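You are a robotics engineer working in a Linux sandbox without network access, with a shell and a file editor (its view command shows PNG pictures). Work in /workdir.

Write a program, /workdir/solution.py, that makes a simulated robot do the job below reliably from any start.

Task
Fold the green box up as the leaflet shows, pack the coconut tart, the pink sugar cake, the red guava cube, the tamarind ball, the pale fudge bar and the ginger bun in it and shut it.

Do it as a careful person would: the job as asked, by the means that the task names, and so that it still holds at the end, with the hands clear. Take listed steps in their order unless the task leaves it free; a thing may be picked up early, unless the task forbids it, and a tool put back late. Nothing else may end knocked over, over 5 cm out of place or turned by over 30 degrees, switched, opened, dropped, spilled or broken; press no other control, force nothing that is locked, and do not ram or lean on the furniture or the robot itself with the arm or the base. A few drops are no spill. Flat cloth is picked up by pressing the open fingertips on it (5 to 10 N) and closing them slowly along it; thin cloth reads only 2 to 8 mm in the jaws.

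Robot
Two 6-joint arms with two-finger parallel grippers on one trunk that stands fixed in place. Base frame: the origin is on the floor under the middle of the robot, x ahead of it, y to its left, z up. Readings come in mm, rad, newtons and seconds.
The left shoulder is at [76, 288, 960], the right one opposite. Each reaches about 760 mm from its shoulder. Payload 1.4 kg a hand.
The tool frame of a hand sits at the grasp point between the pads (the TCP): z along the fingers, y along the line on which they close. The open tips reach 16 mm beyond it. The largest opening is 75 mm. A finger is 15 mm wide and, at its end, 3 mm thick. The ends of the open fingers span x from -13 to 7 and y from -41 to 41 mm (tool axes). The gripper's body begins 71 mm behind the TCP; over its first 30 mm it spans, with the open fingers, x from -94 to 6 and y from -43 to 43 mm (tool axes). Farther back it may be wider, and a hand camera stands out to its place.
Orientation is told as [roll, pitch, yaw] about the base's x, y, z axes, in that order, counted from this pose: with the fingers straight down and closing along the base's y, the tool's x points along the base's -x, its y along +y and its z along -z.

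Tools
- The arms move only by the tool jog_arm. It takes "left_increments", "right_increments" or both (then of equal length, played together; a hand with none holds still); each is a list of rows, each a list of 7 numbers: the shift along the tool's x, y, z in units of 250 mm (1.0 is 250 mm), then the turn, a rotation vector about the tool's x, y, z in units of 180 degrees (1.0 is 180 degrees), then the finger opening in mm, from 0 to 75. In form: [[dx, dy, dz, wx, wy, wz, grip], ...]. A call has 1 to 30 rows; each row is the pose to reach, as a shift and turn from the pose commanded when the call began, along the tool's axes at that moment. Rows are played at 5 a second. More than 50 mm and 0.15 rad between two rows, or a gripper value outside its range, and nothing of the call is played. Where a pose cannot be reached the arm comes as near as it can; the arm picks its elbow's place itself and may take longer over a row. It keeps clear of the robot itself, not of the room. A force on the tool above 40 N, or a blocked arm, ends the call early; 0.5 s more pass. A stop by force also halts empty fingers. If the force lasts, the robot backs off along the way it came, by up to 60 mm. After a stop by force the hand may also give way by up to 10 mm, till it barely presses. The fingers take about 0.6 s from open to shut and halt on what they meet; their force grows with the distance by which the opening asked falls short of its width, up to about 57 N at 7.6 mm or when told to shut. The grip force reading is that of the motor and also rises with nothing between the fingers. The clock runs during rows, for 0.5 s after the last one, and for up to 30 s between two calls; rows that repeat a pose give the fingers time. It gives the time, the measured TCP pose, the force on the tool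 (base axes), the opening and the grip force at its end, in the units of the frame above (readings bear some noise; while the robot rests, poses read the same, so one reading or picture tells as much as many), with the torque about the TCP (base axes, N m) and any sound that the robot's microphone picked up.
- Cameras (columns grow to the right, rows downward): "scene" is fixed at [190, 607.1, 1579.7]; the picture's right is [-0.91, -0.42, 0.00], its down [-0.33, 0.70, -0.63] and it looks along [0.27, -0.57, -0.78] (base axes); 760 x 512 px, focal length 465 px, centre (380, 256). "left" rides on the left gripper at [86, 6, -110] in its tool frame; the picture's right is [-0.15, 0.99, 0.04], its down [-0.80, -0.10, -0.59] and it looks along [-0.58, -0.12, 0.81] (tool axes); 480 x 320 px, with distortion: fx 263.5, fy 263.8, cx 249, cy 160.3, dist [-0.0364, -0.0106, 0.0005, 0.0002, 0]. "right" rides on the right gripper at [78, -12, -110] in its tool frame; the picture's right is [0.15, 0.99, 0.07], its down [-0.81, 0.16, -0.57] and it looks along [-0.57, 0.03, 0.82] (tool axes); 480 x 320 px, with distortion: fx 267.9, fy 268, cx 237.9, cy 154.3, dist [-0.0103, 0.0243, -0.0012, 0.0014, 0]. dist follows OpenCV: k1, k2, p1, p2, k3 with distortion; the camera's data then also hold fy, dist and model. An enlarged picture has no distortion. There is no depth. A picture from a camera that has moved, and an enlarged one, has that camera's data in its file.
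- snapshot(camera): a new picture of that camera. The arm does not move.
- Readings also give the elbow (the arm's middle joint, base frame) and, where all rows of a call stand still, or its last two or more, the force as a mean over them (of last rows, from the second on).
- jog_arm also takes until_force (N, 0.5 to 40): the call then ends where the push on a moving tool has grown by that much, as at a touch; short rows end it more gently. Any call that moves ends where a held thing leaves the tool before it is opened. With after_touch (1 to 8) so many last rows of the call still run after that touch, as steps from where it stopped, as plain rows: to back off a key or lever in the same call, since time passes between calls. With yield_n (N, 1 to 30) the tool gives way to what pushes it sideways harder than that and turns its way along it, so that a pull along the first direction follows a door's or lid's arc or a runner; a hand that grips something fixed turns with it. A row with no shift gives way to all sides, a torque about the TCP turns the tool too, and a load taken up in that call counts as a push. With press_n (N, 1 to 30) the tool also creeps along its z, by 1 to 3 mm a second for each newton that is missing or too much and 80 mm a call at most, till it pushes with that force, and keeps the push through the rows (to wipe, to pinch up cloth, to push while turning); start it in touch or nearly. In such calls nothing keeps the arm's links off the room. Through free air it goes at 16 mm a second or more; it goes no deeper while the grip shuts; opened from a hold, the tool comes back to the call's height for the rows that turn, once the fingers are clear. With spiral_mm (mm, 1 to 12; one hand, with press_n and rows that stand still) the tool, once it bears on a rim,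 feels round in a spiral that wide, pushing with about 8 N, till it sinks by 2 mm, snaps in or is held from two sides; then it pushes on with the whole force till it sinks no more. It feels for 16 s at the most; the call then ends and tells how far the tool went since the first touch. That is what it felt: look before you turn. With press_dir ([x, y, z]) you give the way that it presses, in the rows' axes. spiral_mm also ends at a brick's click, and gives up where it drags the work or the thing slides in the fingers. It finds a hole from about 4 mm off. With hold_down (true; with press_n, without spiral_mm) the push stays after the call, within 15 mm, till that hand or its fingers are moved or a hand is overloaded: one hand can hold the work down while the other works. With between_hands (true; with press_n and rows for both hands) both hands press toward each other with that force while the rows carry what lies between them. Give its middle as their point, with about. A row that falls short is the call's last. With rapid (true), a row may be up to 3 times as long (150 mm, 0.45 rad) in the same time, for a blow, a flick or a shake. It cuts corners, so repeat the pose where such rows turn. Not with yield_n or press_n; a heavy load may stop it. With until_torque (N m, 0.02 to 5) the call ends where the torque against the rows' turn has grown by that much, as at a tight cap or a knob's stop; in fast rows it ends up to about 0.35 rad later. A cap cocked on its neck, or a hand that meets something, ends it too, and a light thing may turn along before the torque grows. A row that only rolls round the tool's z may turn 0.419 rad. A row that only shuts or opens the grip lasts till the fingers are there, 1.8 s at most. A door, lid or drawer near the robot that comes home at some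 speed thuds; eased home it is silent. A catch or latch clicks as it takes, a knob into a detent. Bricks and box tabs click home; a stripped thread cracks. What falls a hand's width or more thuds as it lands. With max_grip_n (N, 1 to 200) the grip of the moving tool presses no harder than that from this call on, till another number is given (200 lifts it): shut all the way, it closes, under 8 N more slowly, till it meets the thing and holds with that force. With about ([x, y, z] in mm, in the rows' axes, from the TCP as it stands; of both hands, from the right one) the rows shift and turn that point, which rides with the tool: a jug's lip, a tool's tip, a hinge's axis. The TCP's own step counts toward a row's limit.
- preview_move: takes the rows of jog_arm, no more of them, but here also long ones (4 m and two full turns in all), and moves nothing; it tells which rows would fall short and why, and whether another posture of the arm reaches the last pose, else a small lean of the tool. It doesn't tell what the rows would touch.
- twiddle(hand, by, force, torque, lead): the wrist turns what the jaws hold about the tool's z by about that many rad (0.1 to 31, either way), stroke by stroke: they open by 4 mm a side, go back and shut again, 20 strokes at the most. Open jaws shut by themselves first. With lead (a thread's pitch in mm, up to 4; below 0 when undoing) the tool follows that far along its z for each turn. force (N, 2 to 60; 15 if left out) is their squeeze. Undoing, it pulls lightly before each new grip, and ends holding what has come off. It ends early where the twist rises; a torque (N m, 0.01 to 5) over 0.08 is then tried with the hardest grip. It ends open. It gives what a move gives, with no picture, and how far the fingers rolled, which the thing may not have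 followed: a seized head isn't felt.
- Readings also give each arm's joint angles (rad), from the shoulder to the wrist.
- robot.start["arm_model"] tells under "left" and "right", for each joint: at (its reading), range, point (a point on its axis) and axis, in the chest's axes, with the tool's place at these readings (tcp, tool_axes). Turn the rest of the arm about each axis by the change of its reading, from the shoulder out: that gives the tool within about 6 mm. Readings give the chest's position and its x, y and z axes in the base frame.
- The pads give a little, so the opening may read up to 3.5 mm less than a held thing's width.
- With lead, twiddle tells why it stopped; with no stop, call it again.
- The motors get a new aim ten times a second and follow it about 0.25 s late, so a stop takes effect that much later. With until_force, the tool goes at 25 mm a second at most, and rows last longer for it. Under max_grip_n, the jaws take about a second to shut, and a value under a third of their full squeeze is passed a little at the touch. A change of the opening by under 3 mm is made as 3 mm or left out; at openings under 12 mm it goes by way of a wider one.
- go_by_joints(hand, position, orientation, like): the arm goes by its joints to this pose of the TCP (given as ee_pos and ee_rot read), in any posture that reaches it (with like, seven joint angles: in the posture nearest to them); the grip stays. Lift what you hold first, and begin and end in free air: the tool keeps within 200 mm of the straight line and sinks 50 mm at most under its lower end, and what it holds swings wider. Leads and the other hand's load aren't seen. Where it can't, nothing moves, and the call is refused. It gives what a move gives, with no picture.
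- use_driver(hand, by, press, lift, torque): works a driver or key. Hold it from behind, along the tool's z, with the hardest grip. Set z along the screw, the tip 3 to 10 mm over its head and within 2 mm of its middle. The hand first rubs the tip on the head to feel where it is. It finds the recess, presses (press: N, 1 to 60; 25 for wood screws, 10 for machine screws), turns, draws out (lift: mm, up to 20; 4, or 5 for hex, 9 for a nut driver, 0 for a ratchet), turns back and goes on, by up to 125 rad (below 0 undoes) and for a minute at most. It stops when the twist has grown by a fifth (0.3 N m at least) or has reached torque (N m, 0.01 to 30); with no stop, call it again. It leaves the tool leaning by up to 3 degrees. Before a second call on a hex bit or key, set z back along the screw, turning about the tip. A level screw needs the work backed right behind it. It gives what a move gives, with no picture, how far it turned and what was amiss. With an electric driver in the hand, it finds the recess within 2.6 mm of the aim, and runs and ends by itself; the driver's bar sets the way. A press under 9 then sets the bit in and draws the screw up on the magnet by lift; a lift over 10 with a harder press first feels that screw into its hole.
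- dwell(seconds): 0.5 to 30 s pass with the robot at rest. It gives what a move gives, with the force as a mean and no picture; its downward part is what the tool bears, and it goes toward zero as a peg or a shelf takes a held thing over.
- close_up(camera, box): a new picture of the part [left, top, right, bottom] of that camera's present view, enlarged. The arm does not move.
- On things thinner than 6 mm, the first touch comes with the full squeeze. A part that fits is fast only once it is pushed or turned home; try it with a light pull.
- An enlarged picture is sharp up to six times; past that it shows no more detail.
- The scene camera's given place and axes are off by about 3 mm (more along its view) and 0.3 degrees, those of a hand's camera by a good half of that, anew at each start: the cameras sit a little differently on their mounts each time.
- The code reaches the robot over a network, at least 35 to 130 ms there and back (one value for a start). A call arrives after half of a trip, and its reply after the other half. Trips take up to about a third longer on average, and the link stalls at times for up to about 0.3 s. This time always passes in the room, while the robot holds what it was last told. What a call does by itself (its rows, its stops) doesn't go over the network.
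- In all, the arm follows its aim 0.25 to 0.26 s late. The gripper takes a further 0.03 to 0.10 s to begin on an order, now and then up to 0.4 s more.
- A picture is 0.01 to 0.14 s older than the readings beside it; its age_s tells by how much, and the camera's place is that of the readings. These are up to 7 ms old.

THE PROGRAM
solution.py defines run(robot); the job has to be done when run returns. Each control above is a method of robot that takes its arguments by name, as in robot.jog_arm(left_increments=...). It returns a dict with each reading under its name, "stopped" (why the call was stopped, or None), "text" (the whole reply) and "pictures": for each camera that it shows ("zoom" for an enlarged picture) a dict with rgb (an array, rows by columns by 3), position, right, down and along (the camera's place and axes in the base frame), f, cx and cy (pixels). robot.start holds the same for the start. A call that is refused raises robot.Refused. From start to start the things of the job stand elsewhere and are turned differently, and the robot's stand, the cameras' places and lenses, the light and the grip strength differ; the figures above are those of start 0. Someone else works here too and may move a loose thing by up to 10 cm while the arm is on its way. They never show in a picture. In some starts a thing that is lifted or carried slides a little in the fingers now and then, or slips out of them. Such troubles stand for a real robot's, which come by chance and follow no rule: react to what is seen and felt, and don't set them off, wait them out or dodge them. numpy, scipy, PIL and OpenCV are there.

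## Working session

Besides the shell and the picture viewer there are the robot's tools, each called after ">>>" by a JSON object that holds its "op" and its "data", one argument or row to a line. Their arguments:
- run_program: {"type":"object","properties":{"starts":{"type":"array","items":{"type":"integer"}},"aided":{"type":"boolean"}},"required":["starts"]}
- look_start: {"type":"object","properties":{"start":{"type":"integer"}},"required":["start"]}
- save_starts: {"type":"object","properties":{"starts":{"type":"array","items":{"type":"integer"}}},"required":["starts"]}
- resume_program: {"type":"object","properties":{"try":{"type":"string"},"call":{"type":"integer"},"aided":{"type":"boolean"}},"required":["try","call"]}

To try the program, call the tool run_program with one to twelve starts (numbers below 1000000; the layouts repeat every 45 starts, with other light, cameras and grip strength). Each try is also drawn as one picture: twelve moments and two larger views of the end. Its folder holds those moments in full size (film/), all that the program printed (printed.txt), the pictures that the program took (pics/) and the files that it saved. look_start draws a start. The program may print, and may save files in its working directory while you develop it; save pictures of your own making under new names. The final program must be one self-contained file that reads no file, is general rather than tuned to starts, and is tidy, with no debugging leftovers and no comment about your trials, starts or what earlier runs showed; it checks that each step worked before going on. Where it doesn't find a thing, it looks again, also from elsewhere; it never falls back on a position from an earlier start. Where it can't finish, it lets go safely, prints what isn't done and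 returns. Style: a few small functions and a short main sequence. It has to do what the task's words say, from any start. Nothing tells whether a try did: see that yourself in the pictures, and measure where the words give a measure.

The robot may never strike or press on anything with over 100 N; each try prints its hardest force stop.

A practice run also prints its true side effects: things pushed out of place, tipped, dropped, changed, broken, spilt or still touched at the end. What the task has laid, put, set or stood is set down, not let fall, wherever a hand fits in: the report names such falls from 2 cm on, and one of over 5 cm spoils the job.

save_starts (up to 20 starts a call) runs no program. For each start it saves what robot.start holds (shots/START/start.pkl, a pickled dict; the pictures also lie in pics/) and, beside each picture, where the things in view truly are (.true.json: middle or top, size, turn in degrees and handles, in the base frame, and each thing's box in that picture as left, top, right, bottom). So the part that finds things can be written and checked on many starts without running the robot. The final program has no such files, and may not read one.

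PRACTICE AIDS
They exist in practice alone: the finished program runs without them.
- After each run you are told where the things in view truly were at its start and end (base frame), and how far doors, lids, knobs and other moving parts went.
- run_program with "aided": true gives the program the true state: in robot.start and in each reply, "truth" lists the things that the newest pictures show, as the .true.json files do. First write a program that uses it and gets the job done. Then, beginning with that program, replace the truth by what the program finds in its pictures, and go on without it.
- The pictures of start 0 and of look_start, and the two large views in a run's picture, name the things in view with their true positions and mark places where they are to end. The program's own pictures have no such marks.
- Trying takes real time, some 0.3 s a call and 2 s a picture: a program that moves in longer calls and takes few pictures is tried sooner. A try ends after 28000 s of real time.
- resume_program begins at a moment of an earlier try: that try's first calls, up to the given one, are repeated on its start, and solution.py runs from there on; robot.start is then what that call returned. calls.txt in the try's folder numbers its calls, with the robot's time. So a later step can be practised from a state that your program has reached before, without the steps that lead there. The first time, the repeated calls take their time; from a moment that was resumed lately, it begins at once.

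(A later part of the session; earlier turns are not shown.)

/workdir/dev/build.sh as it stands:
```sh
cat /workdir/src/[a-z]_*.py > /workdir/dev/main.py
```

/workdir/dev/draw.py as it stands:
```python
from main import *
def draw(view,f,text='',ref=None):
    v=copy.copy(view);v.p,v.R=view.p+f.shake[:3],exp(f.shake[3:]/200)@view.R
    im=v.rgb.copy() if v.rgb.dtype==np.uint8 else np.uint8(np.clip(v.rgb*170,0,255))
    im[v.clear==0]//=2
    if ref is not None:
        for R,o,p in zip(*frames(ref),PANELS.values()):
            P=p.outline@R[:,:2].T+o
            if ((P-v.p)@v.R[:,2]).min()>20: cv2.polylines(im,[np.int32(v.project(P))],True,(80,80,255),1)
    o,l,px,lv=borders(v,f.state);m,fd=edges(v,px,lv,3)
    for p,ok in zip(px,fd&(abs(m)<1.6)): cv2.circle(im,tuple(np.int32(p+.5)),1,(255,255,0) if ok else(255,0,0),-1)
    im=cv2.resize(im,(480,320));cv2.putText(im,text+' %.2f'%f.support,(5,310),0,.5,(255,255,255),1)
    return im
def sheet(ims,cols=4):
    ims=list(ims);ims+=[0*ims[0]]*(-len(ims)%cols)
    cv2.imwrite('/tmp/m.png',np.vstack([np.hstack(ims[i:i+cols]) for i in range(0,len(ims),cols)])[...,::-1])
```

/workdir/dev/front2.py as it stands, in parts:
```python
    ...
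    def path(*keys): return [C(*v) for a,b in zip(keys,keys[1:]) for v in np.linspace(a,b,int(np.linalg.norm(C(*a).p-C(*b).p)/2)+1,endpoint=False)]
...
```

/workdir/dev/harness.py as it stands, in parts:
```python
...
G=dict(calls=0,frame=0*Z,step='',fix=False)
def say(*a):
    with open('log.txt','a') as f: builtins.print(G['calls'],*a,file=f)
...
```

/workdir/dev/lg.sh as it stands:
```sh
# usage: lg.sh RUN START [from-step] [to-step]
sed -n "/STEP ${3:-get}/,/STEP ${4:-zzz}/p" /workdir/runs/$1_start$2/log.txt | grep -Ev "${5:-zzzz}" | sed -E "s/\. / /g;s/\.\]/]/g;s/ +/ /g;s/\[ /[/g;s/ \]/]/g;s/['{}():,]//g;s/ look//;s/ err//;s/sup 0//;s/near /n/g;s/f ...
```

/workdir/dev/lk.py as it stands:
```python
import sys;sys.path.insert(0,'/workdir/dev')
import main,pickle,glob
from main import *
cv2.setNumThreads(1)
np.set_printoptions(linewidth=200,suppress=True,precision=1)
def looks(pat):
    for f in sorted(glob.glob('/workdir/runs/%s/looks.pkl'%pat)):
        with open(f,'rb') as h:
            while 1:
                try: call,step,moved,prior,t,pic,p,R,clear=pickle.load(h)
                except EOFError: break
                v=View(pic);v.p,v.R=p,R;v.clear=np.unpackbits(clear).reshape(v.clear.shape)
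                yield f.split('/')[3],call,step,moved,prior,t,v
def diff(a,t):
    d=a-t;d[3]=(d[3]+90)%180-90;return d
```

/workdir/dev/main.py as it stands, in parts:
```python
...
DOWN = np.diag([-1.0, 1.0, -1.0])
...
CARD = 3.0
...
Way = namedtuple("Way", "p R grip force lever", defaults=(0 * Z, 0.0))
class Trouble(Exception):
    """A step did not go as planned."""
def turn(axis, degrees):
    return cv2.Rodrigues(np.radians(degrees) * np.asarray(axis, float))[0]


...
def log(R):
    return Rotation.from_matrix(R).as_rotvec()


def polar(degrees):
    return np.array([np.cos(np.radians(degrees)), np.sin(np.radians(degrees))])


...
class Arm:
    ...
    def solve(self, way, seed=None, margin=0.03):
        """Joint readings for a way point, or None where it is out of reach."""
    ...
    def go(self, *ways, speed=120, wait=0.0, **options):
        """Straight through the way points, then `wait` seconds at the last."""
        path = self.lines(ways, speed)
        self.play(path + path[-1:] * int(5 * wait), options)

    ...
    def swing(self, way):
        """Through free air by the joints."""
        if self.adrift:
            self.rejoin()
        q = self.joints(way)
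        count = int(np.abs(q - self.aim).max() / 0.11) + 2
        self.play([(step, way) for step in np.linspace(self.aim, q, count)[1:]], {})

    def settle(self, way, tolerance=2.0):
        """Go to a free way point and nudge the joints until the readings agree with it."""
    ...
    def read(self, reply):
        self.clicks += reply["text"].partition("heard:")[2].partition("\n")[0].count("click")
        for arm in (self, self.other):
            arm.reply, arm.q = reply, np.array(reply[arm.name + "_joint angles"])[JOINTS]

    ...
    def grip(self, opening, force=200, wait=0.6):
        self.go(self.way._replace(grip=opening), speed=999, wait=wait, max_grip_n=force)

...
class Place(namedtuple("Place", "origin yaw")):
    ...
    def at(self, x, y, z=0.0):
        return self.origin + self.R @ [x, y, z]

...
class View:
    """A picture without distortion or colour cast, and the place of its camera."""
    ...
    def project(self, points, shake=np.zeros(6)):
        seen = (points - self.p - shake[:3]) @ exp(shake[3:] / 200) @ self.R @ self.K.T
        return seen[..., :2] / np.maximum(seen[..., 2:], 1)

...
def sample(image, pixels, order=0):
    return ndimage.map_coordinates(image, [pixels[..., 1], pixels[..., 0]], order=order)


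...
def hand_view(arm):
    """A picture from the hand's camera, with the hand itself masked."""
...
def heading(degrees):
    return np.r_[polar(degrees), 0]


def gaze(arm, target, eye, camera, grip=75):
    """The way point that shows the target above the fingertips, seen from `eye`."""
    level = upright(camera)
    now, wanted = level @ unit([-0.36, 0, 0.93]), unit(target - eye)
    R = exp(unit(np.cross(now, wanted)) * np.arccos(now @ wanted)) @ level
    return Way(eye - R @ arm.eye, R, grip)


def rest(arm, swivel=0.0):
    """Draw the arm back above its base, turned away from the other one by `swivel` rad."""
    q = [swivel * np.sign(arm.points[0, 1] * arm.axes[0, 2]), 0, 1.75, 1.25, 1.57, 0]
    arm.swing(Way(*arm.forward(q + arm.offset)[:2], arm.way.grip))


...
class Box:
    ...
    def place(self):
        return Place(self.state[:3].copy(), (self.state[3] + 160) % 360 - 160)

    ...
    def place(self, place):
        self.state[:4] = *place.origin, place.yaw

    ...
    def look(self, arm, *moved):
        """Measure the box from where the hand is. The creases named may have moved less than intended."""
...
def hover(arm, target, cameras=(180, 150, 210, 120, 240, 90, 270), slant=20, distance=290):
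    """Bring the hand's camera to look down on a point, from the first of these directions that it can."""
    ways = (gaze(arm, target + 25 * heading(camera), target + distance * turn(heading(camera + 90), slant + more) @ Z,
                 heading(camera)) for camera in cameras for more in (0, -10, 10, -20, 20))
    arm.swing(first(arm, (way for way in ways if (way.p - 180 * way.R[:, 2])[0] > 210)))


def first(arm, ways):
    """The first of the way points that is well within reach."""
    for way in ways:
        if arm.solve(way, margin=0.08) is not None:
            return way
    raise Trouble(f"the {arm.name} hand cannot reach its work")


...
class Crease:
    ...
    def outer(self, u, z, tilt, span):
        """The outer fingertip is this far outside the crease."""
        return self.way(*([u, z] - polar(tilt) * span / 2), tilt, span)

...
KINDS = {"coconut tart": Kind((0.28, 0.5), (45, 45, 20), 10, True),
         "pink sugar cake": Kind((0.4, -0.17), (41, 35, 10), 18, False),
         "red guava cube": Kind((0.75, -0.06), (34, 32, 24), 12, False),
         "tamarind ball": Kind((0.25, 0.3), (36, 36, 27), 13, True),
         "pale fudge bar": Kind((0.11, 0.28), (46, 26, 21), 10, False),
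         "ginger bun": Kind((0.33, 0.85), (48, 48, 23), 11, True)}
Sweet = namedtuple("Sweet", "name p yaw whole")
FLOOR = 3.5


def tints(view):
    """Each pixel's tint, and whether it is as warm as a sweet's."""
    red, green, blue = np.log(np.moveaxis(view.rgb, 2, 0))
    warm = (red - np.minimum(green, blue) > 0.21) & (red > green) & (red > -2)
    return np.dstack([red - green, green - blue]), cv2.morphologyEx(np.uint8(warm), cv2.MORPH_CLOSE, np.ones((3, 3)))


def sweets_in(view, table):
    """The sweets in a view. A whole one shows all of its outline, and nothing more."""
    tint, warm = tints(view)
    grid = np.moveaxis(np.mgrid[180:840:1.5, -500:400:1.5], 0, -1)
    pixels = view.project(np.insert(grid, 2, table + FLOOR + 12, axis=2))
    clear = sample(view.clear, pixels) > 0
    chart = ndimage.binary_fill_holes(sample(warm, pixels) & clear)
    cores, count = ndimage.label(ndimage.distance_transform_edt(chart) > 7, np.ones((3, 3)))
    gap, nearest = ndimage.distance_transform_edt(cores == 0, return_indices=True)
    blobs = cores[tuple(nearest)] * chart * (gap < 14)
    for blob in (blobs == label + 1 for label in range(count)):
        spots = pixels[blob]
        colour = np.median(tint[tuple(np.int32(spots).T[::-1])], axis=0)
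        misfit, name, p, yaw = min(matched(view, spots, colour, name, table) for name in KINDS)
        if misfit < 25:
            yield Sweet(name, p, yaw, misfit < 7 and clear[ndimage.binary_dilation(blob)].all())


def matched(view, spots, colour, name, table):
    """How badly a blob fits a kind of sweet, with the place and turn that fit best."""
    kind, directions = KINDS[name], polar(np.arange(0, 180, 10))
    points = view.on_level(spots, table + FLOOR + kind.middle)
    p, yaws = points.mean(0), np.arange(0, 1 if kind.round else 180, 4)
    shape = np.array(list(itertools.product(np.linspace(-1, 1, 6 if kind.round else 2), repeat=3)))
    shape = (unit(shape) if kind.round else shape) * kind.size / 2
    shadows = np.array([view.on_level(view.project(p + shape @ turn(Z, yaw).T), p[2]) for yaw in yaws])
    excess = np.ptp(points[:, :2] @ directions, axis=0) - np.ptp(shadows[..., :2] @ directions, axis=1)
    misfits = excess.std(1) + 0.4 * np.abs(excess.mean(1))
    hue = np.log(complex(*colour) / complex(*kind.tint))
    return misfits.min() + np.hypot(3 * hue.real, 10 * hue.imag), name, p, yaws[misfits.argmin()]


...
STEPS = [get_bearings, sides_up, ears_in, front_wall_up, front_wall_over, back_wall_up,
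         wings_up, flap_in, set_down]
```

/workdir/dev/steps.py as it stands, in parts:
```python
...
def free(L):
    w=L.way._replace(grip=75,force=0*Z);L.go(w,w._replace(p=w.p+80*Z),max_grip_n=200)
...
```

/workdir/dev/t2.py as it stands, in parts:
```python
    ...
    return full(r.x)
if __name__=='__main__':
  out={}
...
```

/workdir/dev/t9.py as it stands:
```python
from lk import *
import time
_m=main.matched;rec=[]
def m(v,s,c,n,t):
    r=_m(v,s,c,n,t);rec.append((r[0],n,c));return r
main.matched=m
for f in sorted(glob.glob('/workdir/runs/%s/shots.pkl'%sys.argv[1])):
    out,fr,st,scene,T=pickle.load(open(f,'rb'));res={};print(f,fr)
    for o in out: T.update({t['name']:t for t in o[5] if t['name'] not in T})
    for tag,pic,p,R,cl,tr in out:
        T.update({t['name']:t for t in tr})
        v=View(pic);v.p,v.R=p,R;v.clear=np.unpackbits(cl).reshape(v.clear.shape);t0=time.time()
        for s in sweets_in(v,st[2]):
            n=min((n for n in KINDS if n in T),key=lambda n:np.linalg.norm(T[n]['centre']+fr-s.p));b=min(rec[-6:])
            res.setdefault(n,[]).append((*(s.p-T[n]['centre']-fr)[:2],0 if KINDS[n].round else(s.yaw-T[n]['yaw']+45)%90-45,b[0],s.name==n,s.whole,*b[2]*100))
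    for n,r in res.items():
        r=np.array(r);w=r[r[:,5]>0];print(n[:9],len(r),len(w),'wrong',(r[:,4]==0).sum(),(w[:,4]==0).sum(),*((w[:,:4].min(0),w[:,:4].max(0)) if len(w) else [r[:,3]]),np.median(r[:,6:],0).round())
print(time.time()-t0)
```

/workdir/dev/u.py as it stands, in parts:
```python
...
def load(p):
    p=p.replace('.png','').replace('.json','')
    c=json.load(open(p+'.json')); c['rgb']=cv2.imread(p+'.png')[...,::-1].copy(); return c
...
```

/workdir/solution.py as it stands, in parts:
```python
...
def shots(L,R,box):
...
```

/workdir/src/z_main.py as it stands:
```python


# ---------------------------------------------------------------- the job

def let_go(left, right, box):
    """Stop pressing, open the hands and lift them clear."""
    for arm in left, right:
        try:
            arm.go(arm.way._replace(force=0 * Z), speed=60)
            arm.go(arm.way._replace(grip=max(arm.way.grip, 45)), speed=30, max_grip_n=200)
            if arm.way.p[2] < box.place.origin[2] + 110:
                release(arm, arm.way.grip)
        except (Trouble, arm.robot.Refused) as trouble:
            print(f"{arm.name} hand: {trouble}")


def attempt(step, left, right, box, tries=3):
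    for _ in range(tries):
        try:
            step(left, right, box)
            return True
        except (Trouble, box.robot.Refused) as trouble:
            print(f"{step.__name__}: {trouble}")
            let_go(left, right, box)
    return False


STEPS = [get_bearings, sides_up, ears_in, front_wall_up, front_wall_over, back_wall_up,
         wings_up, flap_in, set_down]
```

View /tmp/m.png

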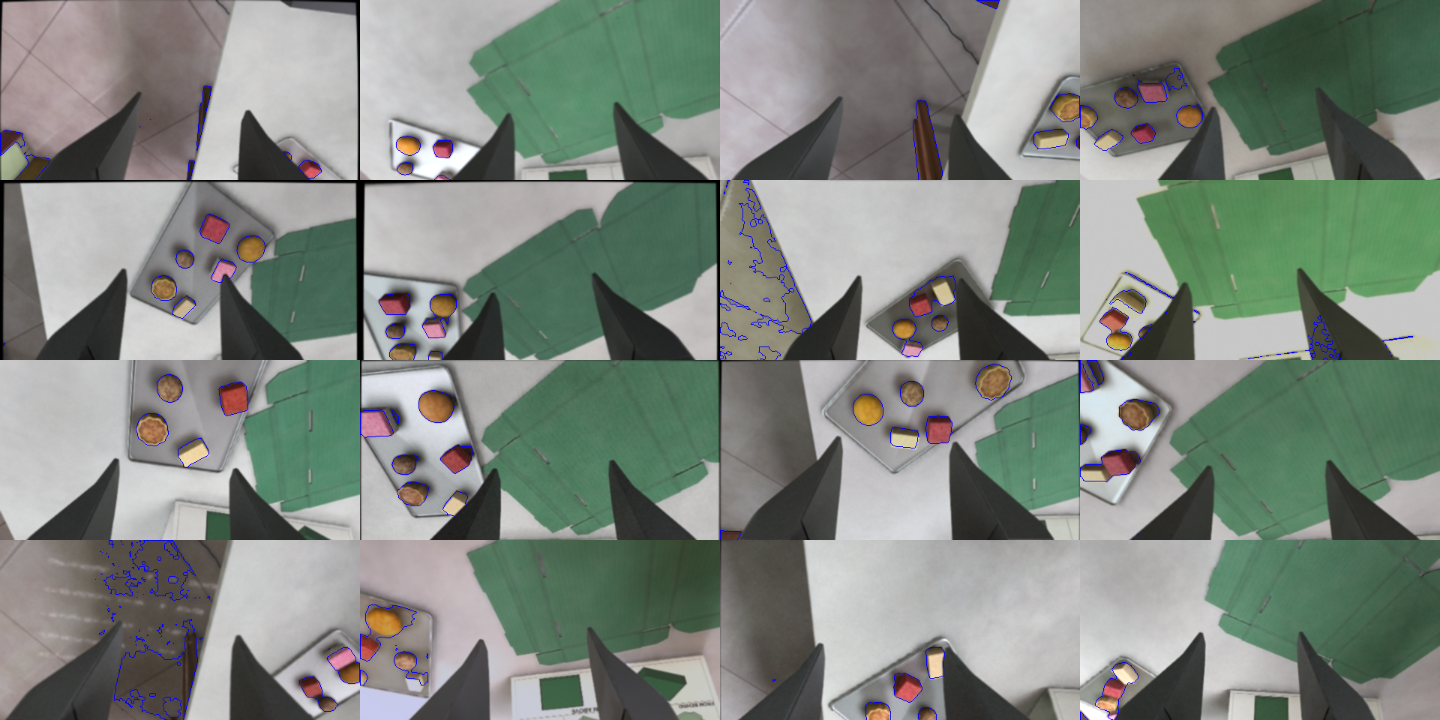

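```bash
cd /workdir && python3 - <<'E'
s=open('src/f_pack.py').read()
a=s.index("def tints(");b=s.index("def matched(")
s=s[:a]+'''def sweets_in(view, table):
    """The sweets in a view, as patches warmer than what lies around them. A whole one shows just its outline."""
    grid = np.moveaxis(np.mgrid[180:840:1.5, -500:400:1.5], 0, -1)
    pixels = view.project(np.insert(grid, 2, table + FLOOR + 12, axis=2))
    clear = sample(view.clear, pixels) > 0
    red, green, blue = (np.log(sample(plane, pixels, 1) + 0.01) for plane in np.moveaxis(view.rgb, 2, 0))
    warmth = cv2.medianBlur((red - np.minimum(green, blue)) * (red > green) * clear, 3)
    warmth = ndimage.white_tophat(warmth, 45)
    chart = ndimage.binary_fill_holes(warmth > np.maximum(0.12, 0.38 * ndimage.maximum_filter(warmth, 7)))
    cores, count = ndimage.label(ndimage.distance_transform_edt(chart) > 6.5, np.ones((3, 3)))
    gap, nearest = ndimage.distance_transform_edt(cores == 0, return_indices=True)
    blobs = cores[tuple(nearest)] * chart * (gap < 13)
    for blob in (blobs == label + 1 for label in range(count)):
        tint = np.median([red[blob] - green[blob], green[blob] - blue[blob]], axis=1)
        misfit, name, p, yaw = min(matched(view, pixels[blob], tint, name, table) for name in KINDS)
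        if misfit < 16:
            yield Sweet(name, p, yaw, misfit < 6.5 and clear[ndimage.binary_dilation(blob)].all())


'''+s[b:].replace("colour","tint")
s=s.replace("FLOOR = 3.5\n","FLOOR = 3.5\nSLOTS = [(x, y) for y in (36, -23) for x in (58, 0, -58)]\n")
s+='''

def apart(a, b):
    return np.linalg.norm((a - b)[..., :2], axis=-1)


def bearing(arm, point):
    return np.degrees(np.arctan2(*(point - arm.points[0])[1::-1]))


def inside(box, sweet, margin=0):
    return (np.abs((sweet.p - box.place.origin) @ box.place.R)[:2] < np.add([105, 78], margin)).all()


def view_of(arm, target, height):
    """A picture of a point on the table from as straight above as the arm gets."""
    back = -heading(bearing(arm, target))
    ways = (gaze(arm, target, target + height * Z + gap * back, back) for gap in range(20, 400, 15))
    arm.swing(first(arm, (way for way in ways if way.p[2] > target[2] + 70)))
    return hand_view(arm)


def searching_views(right, box):
    """Views of the table from near to far, and last from the fixed camera."""
    floor = box.place.origin * Z
    for spot in (370, -150), (480, -150), (600, -170), (690, -190), (340, 10), (500, 30), (300, -200), (450, -370):
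        yield view_of(right, floor + [*spot, 15], 270)
    rest(right, 0.6)
    scene = View(right.robot.snapshot(camera="scene")["pictures"]["scene"])
    corners = scene.project(floor + list(itertools.product((270, 760), (-380, 60), [0])))
    part = np.clip([corners.min(0), corners.max(0)], 0, scene.clear.shape[::-1]).astype(int).ravel().tolist()
    yield View(right.robot.close_up(camera="scene", box=part)["pictures"]["zoom"])


def grasps(arm, middle, floor, least=0):
    """Ways to hold a thing from all sides, each with the least lean that is within reach."""
    outward = bearing(arm, middle)
    for yaw in outward + np.arange(-90, 91, 6):
        for tilt in range(least, 46, 3):
            R = turn(Z, yaw) @ turn(Y, -tilt) @ DOWN
            way = Way(middle + (floor + 0.09 * tilt - middle[2]) / R[2, 2] * R[:, 2] + 3 * R[:, 0], R, 0)
            if all(arm.solve(way._replace(p=way.p + step)) is not None for step in (8 * heading(outward), 70 * Z - 25 * R[:, 2])):
                if min(way.p[0] + (R @ arm.eye)[0], way.p[0] - 100 * R[0, 0]) > 205:
                    yield yaw, tilt, way
                break


def backed(way, back, up=0):
    return way._replace(p=way.p - back * way.R[:, 2] + up * Z)


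def pick(right, box, sweet, others, tried):
    """Take a sweet lightly by two sides that are free. Gives the hand's lean, or None if the sweet is not there."""
    kind, table = KINDS[sweet.name], box.place.origin[2]

    def cost(yaw, tilt, way):
        skew = 0 if kind.round else abs((yaw - sweet.yaw + 45) % 90 - 45)
        tips = way.p + np.outer([-0.5, 0.5], span(yaw) * way.R[:, 1])
        crowded = sum(np.maximum(0, KINDS[other.name].size[0] / 2 + 14 - apart(tips, other.p)).sum() for other in others)
        repeated = sum(apart(way.p, old.p) < 25 and abs(way.R[:, 1] @ old.R[:, 1]) > 0.9 for old in tried)
        return tilt + skew + 2 * crowded + 12 * repeated + 0.3 * span(yaw) + 0.1 * abs(yaw - bearing(right, way.p))

    def span(yaw):
        return min(75, 20 + (kind.size[0] if kind.round else np.abs(polar(yaw - sweet.yaw + 90)) @ kind.size[:2]))

    choices = list(grasps(right, sweet.p * [1, 1, 0] + (table + FLOOR + 11) * Z, table + FLOOR + 1))
    if not choices:
        return None
    yaw, tilt, way = min(choices, key=lambda choice: cost(*choice))
    right.swing(backed(way._replace(grip=75), 55, 20))
    right.settle(backed(way._replace(grip=75), 32, 14), 4)
    seen = min(sweets_in(hand_view(right), table), key=lambda other: apart(other.p, sweet.p), default=None)
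    familiar = any(apart(way.p, old.p) < 15 for old in tried)
    tried.append(way)
    if seen and seen.whole and apart(seen.p, sweet.p) < 16:
        way = way._replace(p=way.p + (seen.p - sweet.p) * [1, 1, 0])
    elif not familiar and not (seen and apart(seen.p, sweet.p) < 16):
        return None
    way = way._replace(grip=span(yaw))
    right.settle(backed(way, 30, 3), 3)
    right.settle(way, 3)
    right.grip(0, 3, 1.4)
    for _ in range(4):
        width = right.width
        right.grip(0, 3, 0.2)
        if width - right.width < 0.5:
            break
    right.go(backed(right.way, 0, 16), backed(right.way, 25, 42), speed=80)
    return tilt


def put(right, box, slot, tilt):
    """Set the held sweet down in the box, leaning as when it was taken."""
    floor = box.place.origin[2] + CARD + 1
    choices = grasps(right, box.place.at(*slot, CARD + 11), floor, min(tilt, 36 if slot[1] < 0 else 27))
    way = min(choices, key=lambda choice: choice[1] + 0.3 * abs(choice[0] - 55))[2]
    right.swing(backed(way, 15, 55))
    right.settle(backed(way, 0, 32), 3)
    right.settle(way, 3)
    right.grip(right.width + 9)
    right.go(backed(right.way, 28, 8), backed(right.way, 55, 45))


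def packed(left, box):
    """The sweets that the left hand's camera sees in the box."""
    box.look(left)
    return [sweet for sweet in sweets_in(hand_view(left), box.place.origin[2]) if inside(box, sweet)]


def fetch(right, box, slot, tried):
    """Bring the nearest loose sweet to a slot. Tells whether there was one."""
    table = box.place.origin[2]
    for view in searching_views(right, box):
        loose = [sweet for sweet in sweets_in(view, table) if not inside(box, sweet, 8)]
        for guess in sorted(loose, key=lambda sweet: apart(sweet.p, right.points[0])):
            near = sorted(sweets_in(view_of(right, guess.p, 205), table), key=lambda sweet: apart(sweet.p, guess.p))
            if view.p[2] > table + 500:
                near.insert(0, guess)
            if near and apart(near[0].p, guess.p) < 30 and not inside(box, near[0], 8):
                tilt = pick(right, box, near[0], near[1:], tried)
                if tilt is not None and right.width > 12:
                    put(right, box, slot, tilt)
                right.grip(75, wait=0)
                return True
    return False


def pack(left, right, box):
    hover(left, box.place.at(0, 0), (110, 130, 150), slant=25, distance=310)
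    tried = []
    for _ in range(20):
        sweets = packed(left, box)
        if len(sweets) >= len(KINDS):
            return
        slot = max(SLOTS, key=lambda slot: min([44] + [apart(box.place.at(*slot), sweet.p) for sweet in sweets]))
        if not fetch(right, box, slot, tried):
            break
        rest(right, -0.3)
    raise Trouble(f"only {len(sweets)} sweets are seen in the box")
'''
open('src/f_pack.py','w').write(s)
s=open('src/z_main.py').read().replace("set_down]","set_down, pack]");open('src/z_main.py','w').write(s)
E
sh dev/build.sh; cd dev; python3 t9.py '117_*'; cat > /tmp/r.py <<'E'
import sys,pickle,time
sys.path.insert(0,'/workdir/dev')
import harness
from main import *
from builtins import print
L,R,box,_,_=pickle.load(open('/workdir/runs/116_start3/end.pkl','rb'))
for p in((712,-173),(740,-173),(600,-100),(500,-100),(290,-250),(304,-83),(423,211)):
    t=time.time();g=list(grasps(R,np.r_[p,763],753));print(p,[(round(a),b) for a,b,_ in g][::3],round(time.time()-t,1))
E
python3 /tmp/r.py
```

```text
/workdir/runs/117_start14/shots.pkl [-1.1  7.1 -0.9]
pink suga 5 2 wrong 0 0 [-2.  -4.1  3.   2.9] [-1.6 -2.1  3.   3.1] [ 39. -19.]
tamarind  5 0 wrong 0 0 [8.  8.7 4.  8.4 8. ] [24. 20.]
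coconut t 5 1 wrong 4 0 [ 1.3 -0.1  0.   6.2] [ 1.3 -0.1  0.   6.2] [26. 49.]
ginger bu 3 3 wrong 1 1 [-5.  -3.6  0.   3. ] [-2.1 -2.3  0.   4.1] [33. 67.]
red guava 6 5 wrong 0 0 [-3.  -6.8 -2.   3.7] [2.7 6.3 2.  4.7] [ 76. -15.]
pale fudg 3 0 wrong 1 0 [ 7.3  6.4 12.1] [ 9. 20.]
/workdir/runs/117_start5/shots.pkl [-3.3  0.3 -1.3]
pink suga 3 1 wrong 1 1 [-1.4  4.6  2.   5.3] [-1.4  4.6  2.   5.3] [29. -8.]
tamarind  4 1 wrong 0 0 [-5.3 -0.6  0.   3.3] [-5.3 -0.6  0.   3.3] [20. 33.]
ginger bu 3 0 wrong 1 0 [5.1 9.4 6.1] [ 31. 107.]
red guava 5 2 wrong 0 0 [-5.5 -1.9 -7.   4.1] [-5.4 -0.7  5.   5.9] [70. -3.]
coconut t 5 1 wrong 4 0 [-2.8  3.8  0.   3.5] [-2.8  3.8  0.   3.5] [24. 44.]
pale fudg 6 1 wrong 2 0 [-4.9 -3.  -7.   4.6] [-4.9 -3.  -7.   4.6] [ 7. 25.]
/workdir/runs/117_start8/shots.pkl [4.7 1.9 2. ]
pale fudg 2 1 wrong 0 0 [ 6.9 -2.9  9.   4.2] [ 6.9 -2.9  9.   4.2] [11. 29.]
red guava 5 0 wrong 1 0 [ 8.2 10.8  8.5 13.3  9.9] [71. -0.]
tamarind  4 1 wrong 0 0 [1.2 0.  0.  3. ] [1.2 0.  0.  3. ] [26. 33.]
pink suga 5 2 wrong 0 0 [ 0.9 -1.9 -6.   3.3] [ 4.3  2.3 -2.   4.1] [ 42. -20.]
ginger bu 6 1 wrong 1 0 [-3.  -1.2  0.   3.7] [-3.  -1.2  0.   3.7] [35. 74.]
coconut t 2 1 wrong 0 0 [ 4.8 -1.9  0.   3.5] [ 4.8 -1.9  0.   3.5] [29. 49.]
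0.0910196304321289
(712, -173) [(-19, 45), (-1, 42), (17, 42), (35, 45)] 3.6
(740, -173) [] 3.3
(600, -100) [(-46, 39), (-28, 27), (-10, 21), (8, 21), (26, 21), (44, 21), (62, 24), (80, 33)] 2.2
(500, -100) [(-66, 0), (-48, 0), (-30, 0), (-12, 0), (6, 0), (24, 0), (42, 0), (60, 0), (78, 0), (96, 0), (114, 0)] 0.1
(290, -250) [(-78, 0), (-60, 0), (-42, 0), (-24, 0), (-6, 0), (12, 0), (30, 0), (48, 0), (66, 0), (84, 0), (102, 0)] 0.1
(304, -83) [(-48, 0), (-30, 0), (-12, 0), (6, 0), (24, 0), (42, 0), (60, 0), (78, 0), (96, 0), (114, 0), (132, 0)] 0.0
(423, 211) [(7, 45), (25, 36), (43, 33), (61, 33), (79, 33), (97, 39)] 3.0
```

```bash
cd /workdir && cat > dev/showsw.py <<'E'
from lk import *
from draw import *
_m=main.matched;rec=[]
def m(v,s,c,n,t):
    r=_m(v,s,c,n,t);rec.append((r[0],n,s));return r
main.matched=m
def show(v,z):
    rec.clear();list(sweets_in(v,z));im=np.uint8(np.clip(v.rgb*200,0,255));im[v.clear==0]//=2
    for i in range(0,len(rec),6):
        f,n,s=min(rec[i:i+6]);cv2.polylines(im,[cv2.convexHull(np.int32(s))],1,(0,0,255));cv2.putText(im,'%s %.1f'%(n[:2],f),tuple(np.int32(s.mean(0))-[20,0]),0,.4,(0,255,255))
    return im
if __name__=='__main__':
  ims=[]
  for s,ii in((14,(1,2)),(5,(1,2)),(8,(0,2))):
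    out,fr,st,scene,T=pickle.load(open(f'/workdir/runs/117_start{s}/shots.pkl','rb'))
    for i in ii:
        tag,pic,p,R,cl,tr=out[i];v=View(pic);v.p,v.R=p,R;v.clear=np.unpackbits(cl).reshape(v.clear.shape);ims.append(show(v,st[2])[:200])
  sheet(ims,2)
E
cd dev; python3 showsw.py
```

```text
(no output)
```

View /tmp/m.png

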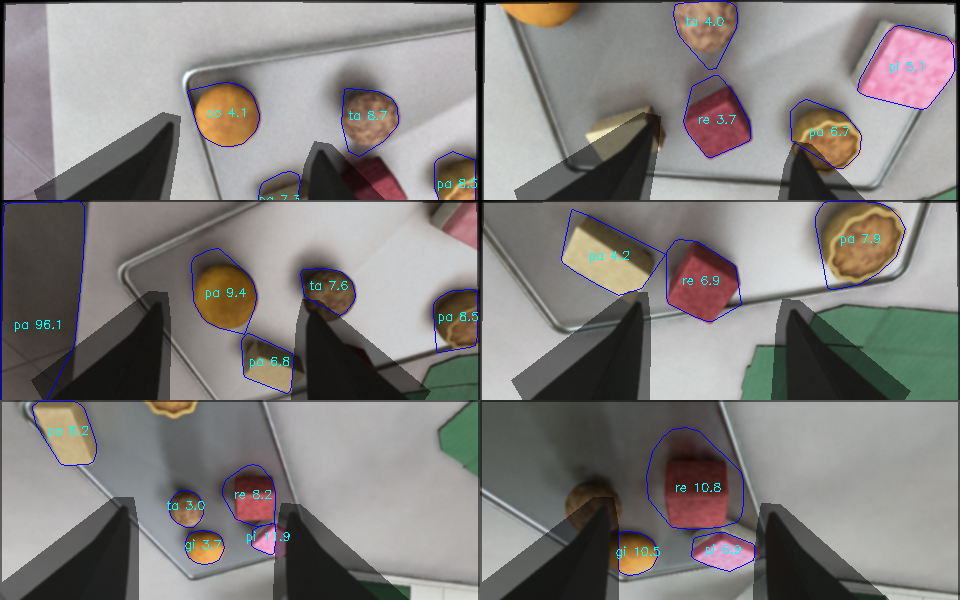

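```bash
cd /workdir && python3 - <<'E'
s=open('src/f_pack.py').read()
s=s.replace("np.maximum(0.12, 0.38 * ndimage.maximum_filter(warmth, 7))","np.clip(0.36 * ndimage.maximum_filter(warmth, 13), 0.12, 0.23)")
s=s.replace('''        tint = np.median([red''','''        blob = ndimage.binary_opening(ndimage.binary_fill_holes(blob & (warmth > 0.52 * np.median(warmth[blob]))))
        tint = np.median([red''').replace("(gap < 13)","(gap < 14)")
s=s.replace("for tilt in range(least, 46, 3):","for tilt in range(least, 50, 3):").replace("(8 * heading(outward), 70 * Z - 25 * R[:, 2])","(5 * heading(outward), 60 * Z - 15 * R[:, 2])")
s=s.replace("def pick(right, box, sweet, others, tried):","def pick(right, box, sweet, others, least, tried):").replace("table + FLOOR + 1))","table + FLOOR + 1, least))")
a=s.index("def put(");b=s.index("    right.swing(backed(way, 15, 55))")
s=s[:a]+'''def berth(right, box, slot, tilt=0):
    """The lean and the way point for setting a sweet down in a slot, clear of the front wall."""
    least = min(tilt, 39 if slot[1] < 0 else 30)
    choices = grasps(right, box.place.at(*slot, CARD + 11), box.place.origin[2] + CARD + 1, least, range(-12, 13, 12))
    return min(choices, key=lambda choice: choice[1] + 0.2 * abs(choice[0] - 55))[1:]


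def put(right, way):
'''+s[b:]
s=s.replace("def grasps(arm, middle, floor, least=0):","def grasps(arm, middle, floor, least, turns=range(-90, 91, 6)):").replace("outward + np.arange(-90, 91, 6)","outward + np.array(turns)")
s=s.replace("near[1:], tried)","near[1:], max(0, berth(right, box, slot)[0] - 6), tried)").replace("put(right, box, slot, tilt)","put(right, berth(right, box, slot, tilt)[1])")
open('src/f_pack.py','w').write(s)
E
sh dev/build.sh; cd dev; python3 t9.py '117_*' | cut -c1-72; cd ..; cat > solution.py <<'E'
import sys
sys.path.insert(0,'/workdir/dev')
import harness,main
from main import *
def run(robot): harness.go(robot,'end',steps=[pack],fix=True,tries=1)
E
cat >> dev/harness.py <<'E'
def rel(box,s):
    T={t['name']:t for t in box.robot.last.get('truth',[]) if t['name'] in KINDS}
    if not T: return ''
    t=min(T.values(),key=lambda t:apart(t['centre']+G['frame'],s.p));return t['name'][:4],(s.p-t['centre']-G['frame'])[:2].round()
_sw=main.sweets_in
def sweets_in(view,table):
    r=list(_sw(view,table));G['sw']=r
    with open('sweets.pkl','ab') as f: pickle.dump((G['calls'],np.float16(view.rgb),view.K,view.p,view.R,np.packbits(view.clear),table),f)
    return r
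main.sweets_in=sweets_in
_pick=main.pick
def pick(right,box,sweet,*a):
    e=rel(box,sweet);r=_pick(right,box,sweet,*a);s=min(G['sw'],key=lambda s:apart(s.p,sweet.p),default=None)
    say('pick',sweet.name[:4],int(sweet.whole),*e,s and(int(s.whole),(s.p-sweet.p)[:2].round()),'tilt',r,'w',right.width);return r
main.pick=pick
_packed=main.packed
def packed(left,box):
    r=_packed(left,box);P=box.place
    say('in',len(r),*['%s %d %d t%d'%(t['name'][:2],*((t['centre']+G['frame']-P.origin)@P.R)[:2],t['tilt']) for t in box.robot.last.get('truth',[]) if t['name'] in KINDS and t['centre'][1]>60][-6 if len(r)>4 else 9:]);return r
main.packed=packed
E
```

```text
/workdir/runs/117_start14/shots.pkl [-1.1  7.1 -0.9]
pink suga 5 2 wrong 0 0 [-2.  -4.3  3.   2.9] [-1.5 -2.2  3.   3. ] [ 39
tamarind  5 3 wrong 0 0 [-4.4 -3.7  0.   4. ] [ 0.3 -3.   0.   4.5] [24.
coconut t 5 1 wrong 2 0 [ 1.3 -0.1  0.   5.8] [ 1.3 -0.1  0.   5.8] [29.
ginger bu 3 3 wrong 3 3 [-4.9 -3.4  0.   2.1] [-1.5 -2.2  0.   3.3] [33.
red guava 6 5 wrong 0 0 [-1.8 -5.   0.   4.1] [3.5 7.2 0.  5.4] [ 76. -1
pale fudg 3 0 wrong 1 0 [ 8.7  6.1 10.6] [ 9. 21.]
/workdir/runs/117_start5/shots.pkl [-3.3  0.3 -1.3]
pink suga 3 1 wrong 0 0 [-3.1  3.2  2.   4.9] [-3.1  3.2  2.   4.9] [29.
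tamarind  4 2 wrong 0 0 [-5.4 -0.8  0.   3.1] [-4.6 -0.5  0.   3.4] [21.
ginger bu 3 2 wrong 0 0 [-7.4 -1.   0.   3.8] [-6.1  0.2  0.   3.9] [ 31
red guava 5 3 wrong 0 0 [-5.2  0.3 -3.   2.9] [-4.3  1.   1.   3.2] [70.
coconut t 5 2 wrong 3 1 [-4.4  3.9  0.   3. ] [-2.9  4.   0.   5.9] [24.
pale fudg 5 1 wrong 2 0 [-4.  -0.9  1.   4.1] [-4.  -0.9  1.   4.1] [ 7.
/workdir/runs/117_start8/shots.pkl [4.7 1.9 2. ]
pale fudg 2 1 wrong 0 0 [ 6.4 -2.6  1.   4.9] [ 6.4 -2.6  1.   4.9] [11.
red guava 5 4 wrong 1 0 [ 1.2  0.6 -3.   2.6] [ 6.5  3.9 -2.   6. ] [72.
tamarind  4 3 wrong 0 0 [ 0.6 -0.3  0.   3. ] [8.1 1.2 0.  5. ] [26. 33.
pink suga 5 2 wrong 0 0 [-0.1 -2.4  2.   3.9] [3.4 1.2 2.  6.1] [ 42. -2
ginger bu 6 4 wrong 1 0 [-5.2 -2.1  0.   3.7] [ 3.4 -0.3  0.   6.1] [35.
coconut t 2 1 wrong 0 0 [ 4.9 -1.9  0.   3.1] [ 4.9 -1.9  0.   3.1] [29.
0.12020349502563477
```

>>> {"op": "resume_program", "data": {
  "try": "116_start3",
  "call": 637,
  "aided": true
}}

```text
start 3: the program ran to its end; ended at 1314 s after 36 calls; force stops 1, the hardest at 40 N; side effects: sweet tart broken; sweet tart is still touched; picture: runs/118_start3/film.png
truly, at the start (base frame, mm): green box middle [376.0, 155.0, 751.0], turned 4.0 degrees; coconut tart middle [526.0, -44.0, 764.0], turned 29.0 degrees; green box inside top [376.0, 157.0, 752.0], turned 4.0 degrees; pink sugar cake middle [627.0, -163.0, 764.0], turned 77.0 degrees; red guava cube middle [493.0, -156.0, 766.0], turned 115.0 degrees; tamarind ball middle [541.0, -110.0, 767.0], turned 178.0 degrees; pale fudge bar middle [462.0, -115.0, 764.0], turned 30.0 degrees; ginger bun middle [564.0, -185.0, 764.0], turned 91.0 degrees; green box left side middle [248.0, 146.0, 751.0], turned to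 0.0 degrees (shut 90.0, open 0.0); green box left front ear middle [256.0, 41.0, 751.0], turned to 0.0 degrees (shut 90.0, open 0.0); green box front wall middle [383.0, 52.0, 751.0], turned to -0.0 degrees (shut 90.0, open 0.0); green box wall top middle [385.0, 27.0, 751.0], turned to -0.0 degrees (shut 90.0, open 0.0); green box left back ear middle [241.0, 248.0, 751.0], turned to 0.0 degrees (shut 90.0, open 0.0); green box inner wall middle [387.0, 3.0, 751.0], turned to 0.0 degrees (shut 90.0, open 0.0); green box back wall middle [368.0, 258.0, 751.0], turned to -0.0 degrees (shut 90.0, open 0.0); baking tray middle [535.0, -133.0, 753.0], turned 42.0 degrees
truly, at the end (base frame, mm): green box middle [334.0, 167.0, 751.0], turned 1.0 degrees; coconut tart middle [471.0, 83.0, 822.0], turned 42.0 degrees; green box inside top [334.0, 168.0, 752.0], turned 1.0 degrees; red guava cube middle [493.0, -156.0, 766.0], turned 115.0 degrees; tamarind ball middle [555.0, -137.0, 767.0], turned 177.0 degrees; pale fudge bar middle [462.0, -115.0, 764.0], turned 30.0 degrees; ginger bun middle [564.0, -185.0, 764.0], turned 91.0 degrees; green box right front ear middle [414.0, 88.0, 773.0], turned to 86.9 degrees (shut 90.0, open 0.0); green box right side middle [440.0, 168.0, 773.0], turned to 89.6 degrees (shut 90.0, open 0.0); green box inner wall middle [334.0, 81.0, 796.0], turned to 61.7 degrees (shut 90.0, open 0.0); green box wall top middle [335.0, 60.0, 788.0], turned to 53.9 degrees (shut 90.0, open 0.0); green box front wall middle [335.0, 72.0, 768.0], turned to 52.4 degrees (shut 90.0, open 0.0); green box lid middle [332.0, 344.0, 823.0], turned to -0.2 degrees (shut 90.0, open 0.0); green box back wall middle [332.0, 265.0, 764.0], turned to 36.9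 degrees (shut 90.0, open 0.0); green box right back ear middle [415.0, 248.0, 773.0], turned to 85.1 degrees (shut 90.0, open 0.0); green box left back ear middle [249.0, 245.0, 774.0], turned to 87.0 degrees (shut 90.0, open 0.0)
truly, parts that move: green box left side turns from 90 (shut) to 0 (open) degrees: 0 at the start, 0 to 90.3 on the way, 85 at the end; green box left front ear turns from 90 (shut) to 0 (open) degrees: 0 at the start, 0 to 100.2 on the way, 84.4 at the end; green box front wall turns from 90 (shut) to 0 (open) degrees: -0 at the start, -0 to 91.1 on the way, 52.4 at the end; green box wall top turns from 90 (shut) to 0 (open) degrees: -0 at the start, -0.1 to 97.4 on the way, 53.9 at the end; green box left back ear turns from 90 (shut) to 0 (open) degrees: 0 at the start, 0 to 88.5 on the way, 87 at the end; green box inner wall turns from 90 (shut) to 0 (open) degrees: 0 at the start, 0 to 111.1 on the way, 61.7 at the end; green box back wall turns from 90 (shut) to 0 (open) degrees: -0 at the start, -2 to 79.8 on the way, 36.9 at the end; green box right side turns from 90 (shut) to 0 (open) degrees: 89.5 at the start, 89.3 to 90.6 on the way, 89.6 at the end
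FAILED pack
```

```bash
cd /workdir && sh dev/lg.sh 118 3 pack | sed 's/array//g'
```

```text
637 STEP pack t 1273.3|639 [369 171 1] [33.8 1 -0.2] .36 inner 98 62 NOLOOK|639 FIXED|640 in 0|649 pick tama 1 tama [2 -0] 0 [12. -27] tilt None w 74.8|652 [335 170 1] [0 0 0] .37  NOLOOK|652 FIXED|653 in 0|668 pick coco 1 coco [2 0] 1 [-0. -0] tilt 21 w 36.8|669 !! pack right hand out of reach approached as fas the arm can row 7 row 7 the arm would meet the other arm; short by 21.0 mm and 0.035 rad|671 !! left hand left hand out of reach approached as fas the arm can row 1 row 1 the arm would meet the other arm; short by 3.0 mm and 0.017 rad|673 !! right hand right hand out of reach approached as fas the arm can row 1 row 1 the arm would meet the other arm; short by 19.0 mm and 0.052 rad|
```

```bash
cd /workdir && for r in 103_start11 112_start14 114_start3 115_start3 116_start3 118_start3; do head -2 runs/$r/log.txt | tr '\n' ' '; echo; done; head -3 runs/116_start3/calls.txt; sed -n '333,337p' runs/116_start3/calls.txt;  sed -n '333,337p' runs/118_start3/calls.txt; sed -n '333,337p' runs/111_start3/calls.txt
```

```text
0 /workdir/runs/102_start11/front_wall_over.pkl 0.7999999999999616 333 resumed 0.007000000000000006 
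0 /workdir/runs/111_start14/at209.pkl 1.6000000000000796 209 resumed 0.0020000000000000018 
0 /workdir/runs/111_start3/front_wall_up.pkl 1.5000000000000355 334 resumed 0.006999999999999999 
0 /workdir/runs/114_start3/front_wall_up.pkl 0.0 334 resumed 0.0 
0 /workdir/runs/115_start3/front_wall_up.pkl 0.0 334 resumed 0.0 
0 /workdir/runs/116_start3/end.pkl 4.899999999999864 637 resumed 0.006999999999999895 
1 2.4 s jog_arm
2 6.1 s jog_arm
3 6.2 s snapshot
333 723.4 s jog_arm
334 723.5 s snapshot
335 726.8 s jog_arm
336 728.6 s jog_arm
337 729.6 s jog_arm
333 723.4 s jog_arm
334 723.5 s snapshot
335 726.8 s jog_arm
336 728.6 s jog_arm
337 729.6 s jog_arm
333 723.4 s jog_arm
334 723.5 s snapshot
335 727.2 s jog_arm
336 728.9 s jog_arm
337 730.5 s jog_arm
```

```bash
cd /workdir && cat dev/phase2b.py dev/phase2d.py dev/press1.py; grep -A8 "def lidway" dev/steps.py; grep -A4 "def lean" dev/*.py | head -12; for r in runs/09[2-9]_*; do echo $r $(md5sum $r/solution.py | cut -c1-6); done; md5sum dev/phase2[bd].py dev/press1.py | cut -c1-6
```

```text
import sys,os
sys.path.insert(0,'/workdir/dev')
from steps import *
LID=('back wall','lid','left lid wing','right lid wing')
import pack1
def run(robot):
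    x=Ex(robot);L,R=x.L,x.R;P=x.look()
    if P.yaw<40: R.swing(Way(P.at(0,-220,150),lean(P.yaw+80,48,-1),0));grip(R,0);unpark(x)
    def st(t):
        Q=x.look();print(t,angs(x,LID),Q.origin[:2].round(),Q.yaw,boxpose(robot.snapshot(camera='scene'))[2])
    Q=Place(np.array([425,205,P.origin[2]]),85)
    if P.yaw<40:
        K=lambda *a,**k:lidway(P,*a,**k)
        W=lambda y,z,f=0:Way(P.at(0,y,z),lean(P.yaw+80,48,-1),0,f*P.R@Y)
        R.swing(W(-130,90));R.settle(W(-95,30),3);R.go(W(-82,30),speed=30)
        L.swing(K(50,0,0,dr=90));L.go(K(36,0,33,15,dr=70),K(36,0,33,15))
        keys=((38,0,33),(60,3,8),(75,5,-9),(88,8,-22),(88,28,-22),(88,45,-15),(88,54,-8))
        L.go(*(K(*k,f=2*(k[0]>40)) for k in keys),speed=80,wait=10);st('held')
        L.go(K(70,45,-15),K(52,30,-5),K(52,28,-5,25),speed=60);L.go(K(52,28,-5,25,dr=60));R.go(W(-110,40),W(-220,150));st('free')
        P=x.look()
        side=lambda P:Crease(P,(106.5,-10),X,Y)
        c=side(P);L.swing(c.pinch(100,180,36));L.settle(c.pinch(90,55,36),3);L.go(c.pinch(90,27,36));grip(L,0)
        L.go(*(side(Place(P.origin+t*(Q.origin-P.origin),P.yaw+t*(Q.yaw-P.yaw))).pinch(90,28) for t in(.25,.5,.75,1)),speed=70);L.settle(L.way,3)
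        grip(L,36);L.go(side(Q).pinch(90,70,36),L.way._replace(p=Q.at(170,0,150),grip=0))
    P=x.look() if robot.start['t'] else Q;b0,l0=[v or d for v,d in zip(angs(x,LID[:2]),(50,31))];print(P,b0,l0)
    def T(side,b,l,out=0,f=0,dn=0):
        y,z=[81.5,1.5]+43.5*polar(b)+95*polar(b+l)+15*polar(b+l+90)
        return Way(P.at(side*(105+out),y,z),P.R@turn(X,-np.interp(b+l,[100,170],[48,32]))@turn(Y,22*side)@upright(Y),0,P.R@[-side*f,0,-dn])
    for a,sd in((L,1),(R,-1)):
        a.swing(T(sd,b0,l0,70));a.settle(T(sd,b0,l0,32),3)
    keys=[(b0,l0,22,0,0),(b0+3,l0+3,0,8,0),(72,36,0,8,1),(88,40,0,8,1),(90,60,0,8,1),(90,80,0,8,1.5)]
    fix=np.zeros((2,3))
    for i,(a,b) in enumerate(zip(keys,keys[1:])):
        for k in np.linspace(a,b,5)[1:]:
            ws=[T(sd,*k) for sd in(1,-1)]
            L.go_both(*([w._replace(p=w.p+P.R@f)] for w,f in zip(ws,fix)),2)
            e=np.array([P.R.T@(w.p-h.pose()[0]) for w,h in zip(ws,(L,R))]);e0=e.round()
            e[:,0]=e[:,0].mean()
            if i<2: e[:,2]-=e[:,2].mean()
            fix+=.6*e
        print(*-e0,end=' ');st(b[1]);[robot.snapshot(camera=h) for h in('left','right')]
        if e0[0,0]-e0[1,0]>45: break
    L.go_both(*([h.way._replace(force=0*Z,p=h.pose()[0]+o*sd*P.R@X) for o in(0,30)] for h,sd in((L,1),(R,-1))),4);st('off')
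    park(x);st('end')
import sys,os
sys.path.insert(0,'/workdir/dev')
from steps import *
LID=('back wall','lid','left lid wing','right lid wing')
def run(robot):
    x=Ex(robot);L,R=x.L,x.R;P=x.look()
    def st(t):
        Q=x.look();print(t,angs(x,LID),Q.origin[:2].round(),Q.yaw,boxpose(robot.snapshot(camera='scene'))[2])
    Q=Place(np.array([425,205,P.origin[2]]),62)
    if P.yaw>70:
        side=lambda P:Crease(P,(106.5,-10),X,Y)
        c=side(P);L.swing(c.pinch(100,140,36));L.settle(c.pinch(90,55,36),3);L.go(c.pinch(90,27,36));grip(L,0)
        L.go(*(side(Place(P.origin+t*(Q.origin-P.origin),P.yaw+t*(Q.yaw-P.yaw))).pinch(90,28) for t in(.25,.5,.75,1)),speed=70);L.settle(L.way,3)
        grip(L,36);L.go(side(Q).pinch(90,70,36),L.way._replace(p=Q.at(160,20,120),grip=0))
    P=x.look() if robot.start['t'] else Q
    b0,l0=[v or d for v,d in zip(angs(x,LID[:2]),(48,26))];print(P,b0,l0)
    def T(side,b,l,out=0,f=0,dn=0,tau=21):
        y,z=[81.5,1.5]+43.5*polar(b)+(92+6*side)*polar(b+l)+38*polar(b+l+90)
        lam=np.interp(b+l,[74,150,175],[74,3,0] if side>0 else [47,-24,-18])+(21-tau)*(1.2 if side<0 else 0)
        return Way(P.at(side*(101+out+(21-tau)*.75),y,z),P.R@turn(X,-lam)@turn(Y,tau*side)@upright(Y),0,P.R@[-side*f,0,-dn])
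    for a,sd in((L,1),(R,-1)):
        a.swing(T(sd,b0,l0,70));a.settle(T(sd,b0,l0,38),3)
    keys=[(b0,l0,28,0,0,21),(b0+3,l0+3,0,8,0,21),(72,40,0,8,0,21),(88,50,0,8,.5,21),(90,62,0,8,1,21),(90,64,0,8,1,6),(90,86,0,8,2,6)]
    fix=np.zeros((2,3))
    for i,(a,b) in enumerate(zip(keys,keys[1:])):
        for k in np.linspace(a,b,5)[1:]:
            ws=[T(sd,*k) for sd in(1,-1)]
            L.go_both(*([w._replace(p=w.p+P.R@f)] for w,f in zip(ws,fix)),3)
            e=np.array([P.R.T@(w.p-h.pose()[0]) for w,h in zip(ws,(L,R))]);e0=e.round()
            e[:,0]=e[:,0].mean()
            if i<2: e[:,2]-=e[:,2].mean()
            fix+=.6*e
        print(*-e0,end=' ');st(b[1]);[robot.snapshot(camera=h) for h in('left','right')]
        if e0[0,0]-e0[1,0]>45: break
    L.go_both(*([h.way._replace(force=0*Z,p=h.pose()[0]+o*sd*P.R@X) for o in(0,20)] for h,sd in((L,1),(R,-1))),4);st('off')
    L.go(T(1,90,86,40,tau=6)._replace(R=T(1,60,60).R));park(x);st('end')
import sys,os
sys.path.insert(0,'/workdir/dev')
from steps import *
LID=('back wall','lid','lid flap','left lid wing','right lid wing')
def run(robot):
    x=Ex(robot);L,R=x.L,x.R;P=x.look()
    def st(t):
        Q=x.look();print(t,angs(x,LID),Q.origin[:2].round(),Q.yaw,boxpose(robot.snapshot(camera='scene'))[2],(P.R.T@(L.pose()[0]-P.origin)).round())
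    R.swing(Way(np.array([300,-100,900.]),turn(Z,45)@DOWN,0));unpark(x)
    W=lambda y,z,f=0:Way(P.at(0,y,z),DOWN,0,-f*Z)
    L.swing(W(0,150));L.settle(W(0,110),4)
    for y,z,f in((0,85,2),(-5,65,2),(-8,48,3),(-8,46,6),(-8,46,10)):
        L.go(W(y,z,f),speed=40,wait=.6);st(z)
    L.go(L.way,wait=8)
    L.go(W(-8,50),W(-8,100));st('off')
    for i in range(3): L.go(L.way,wait=20);st('wait')
    park(x);st('end')
def lidway(P,b,l,t,off=0,f=0,dr=0):
    d=max(0,109-t-b-l);c,s=27*polar(d)
    y,z=[81.5,1.5]+43.5*polar(b)+(154-c+dr)*polar(b+l)+(4+s+off)*polar(b+l-90)
    return Way(P.at(0,y,z),P.R@turn(X,-t)@turn(Y,-15-max(0,t)/3)@upright(-X),0,f*P.R@[0,*polar(b+l+90+d)])
dev/e_fold_v1.py:def lean(direction, tilt):
dev/e_fold_v1.py-    """Tool axes with the fingers leaning toward a direction, one above the other."""
dev/e_fold_v1.py-    across = np.cross(heading(direction), Z)
dev/e_fold_v1.py-    return turn(across, tilt) @ upright(-across)
dev/e_fold_v1.py-
--
dev/main.py:def lean(direction, tilt):
dev/main.py-    """Tool axes with the fingers leaning toward a direction, one above the other."""
dev/main.py-    across = np.cross(heading(direction), Z)
dev/main.py-    return turn(across, tilt) @ upright(-across)
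dev/main.py-
--
runs/092_start0 174c8a
runs/093_start0 274ecb
runs/094_start0 273267
runs/095_start0 4a087b
runs/096_start0 c0b61e
runs/097_start0 3ae95a
runs/098_start0 8a66c4
runs/099_start0 8c7fc7
e0224b
8a66c4
8c7fc7
```

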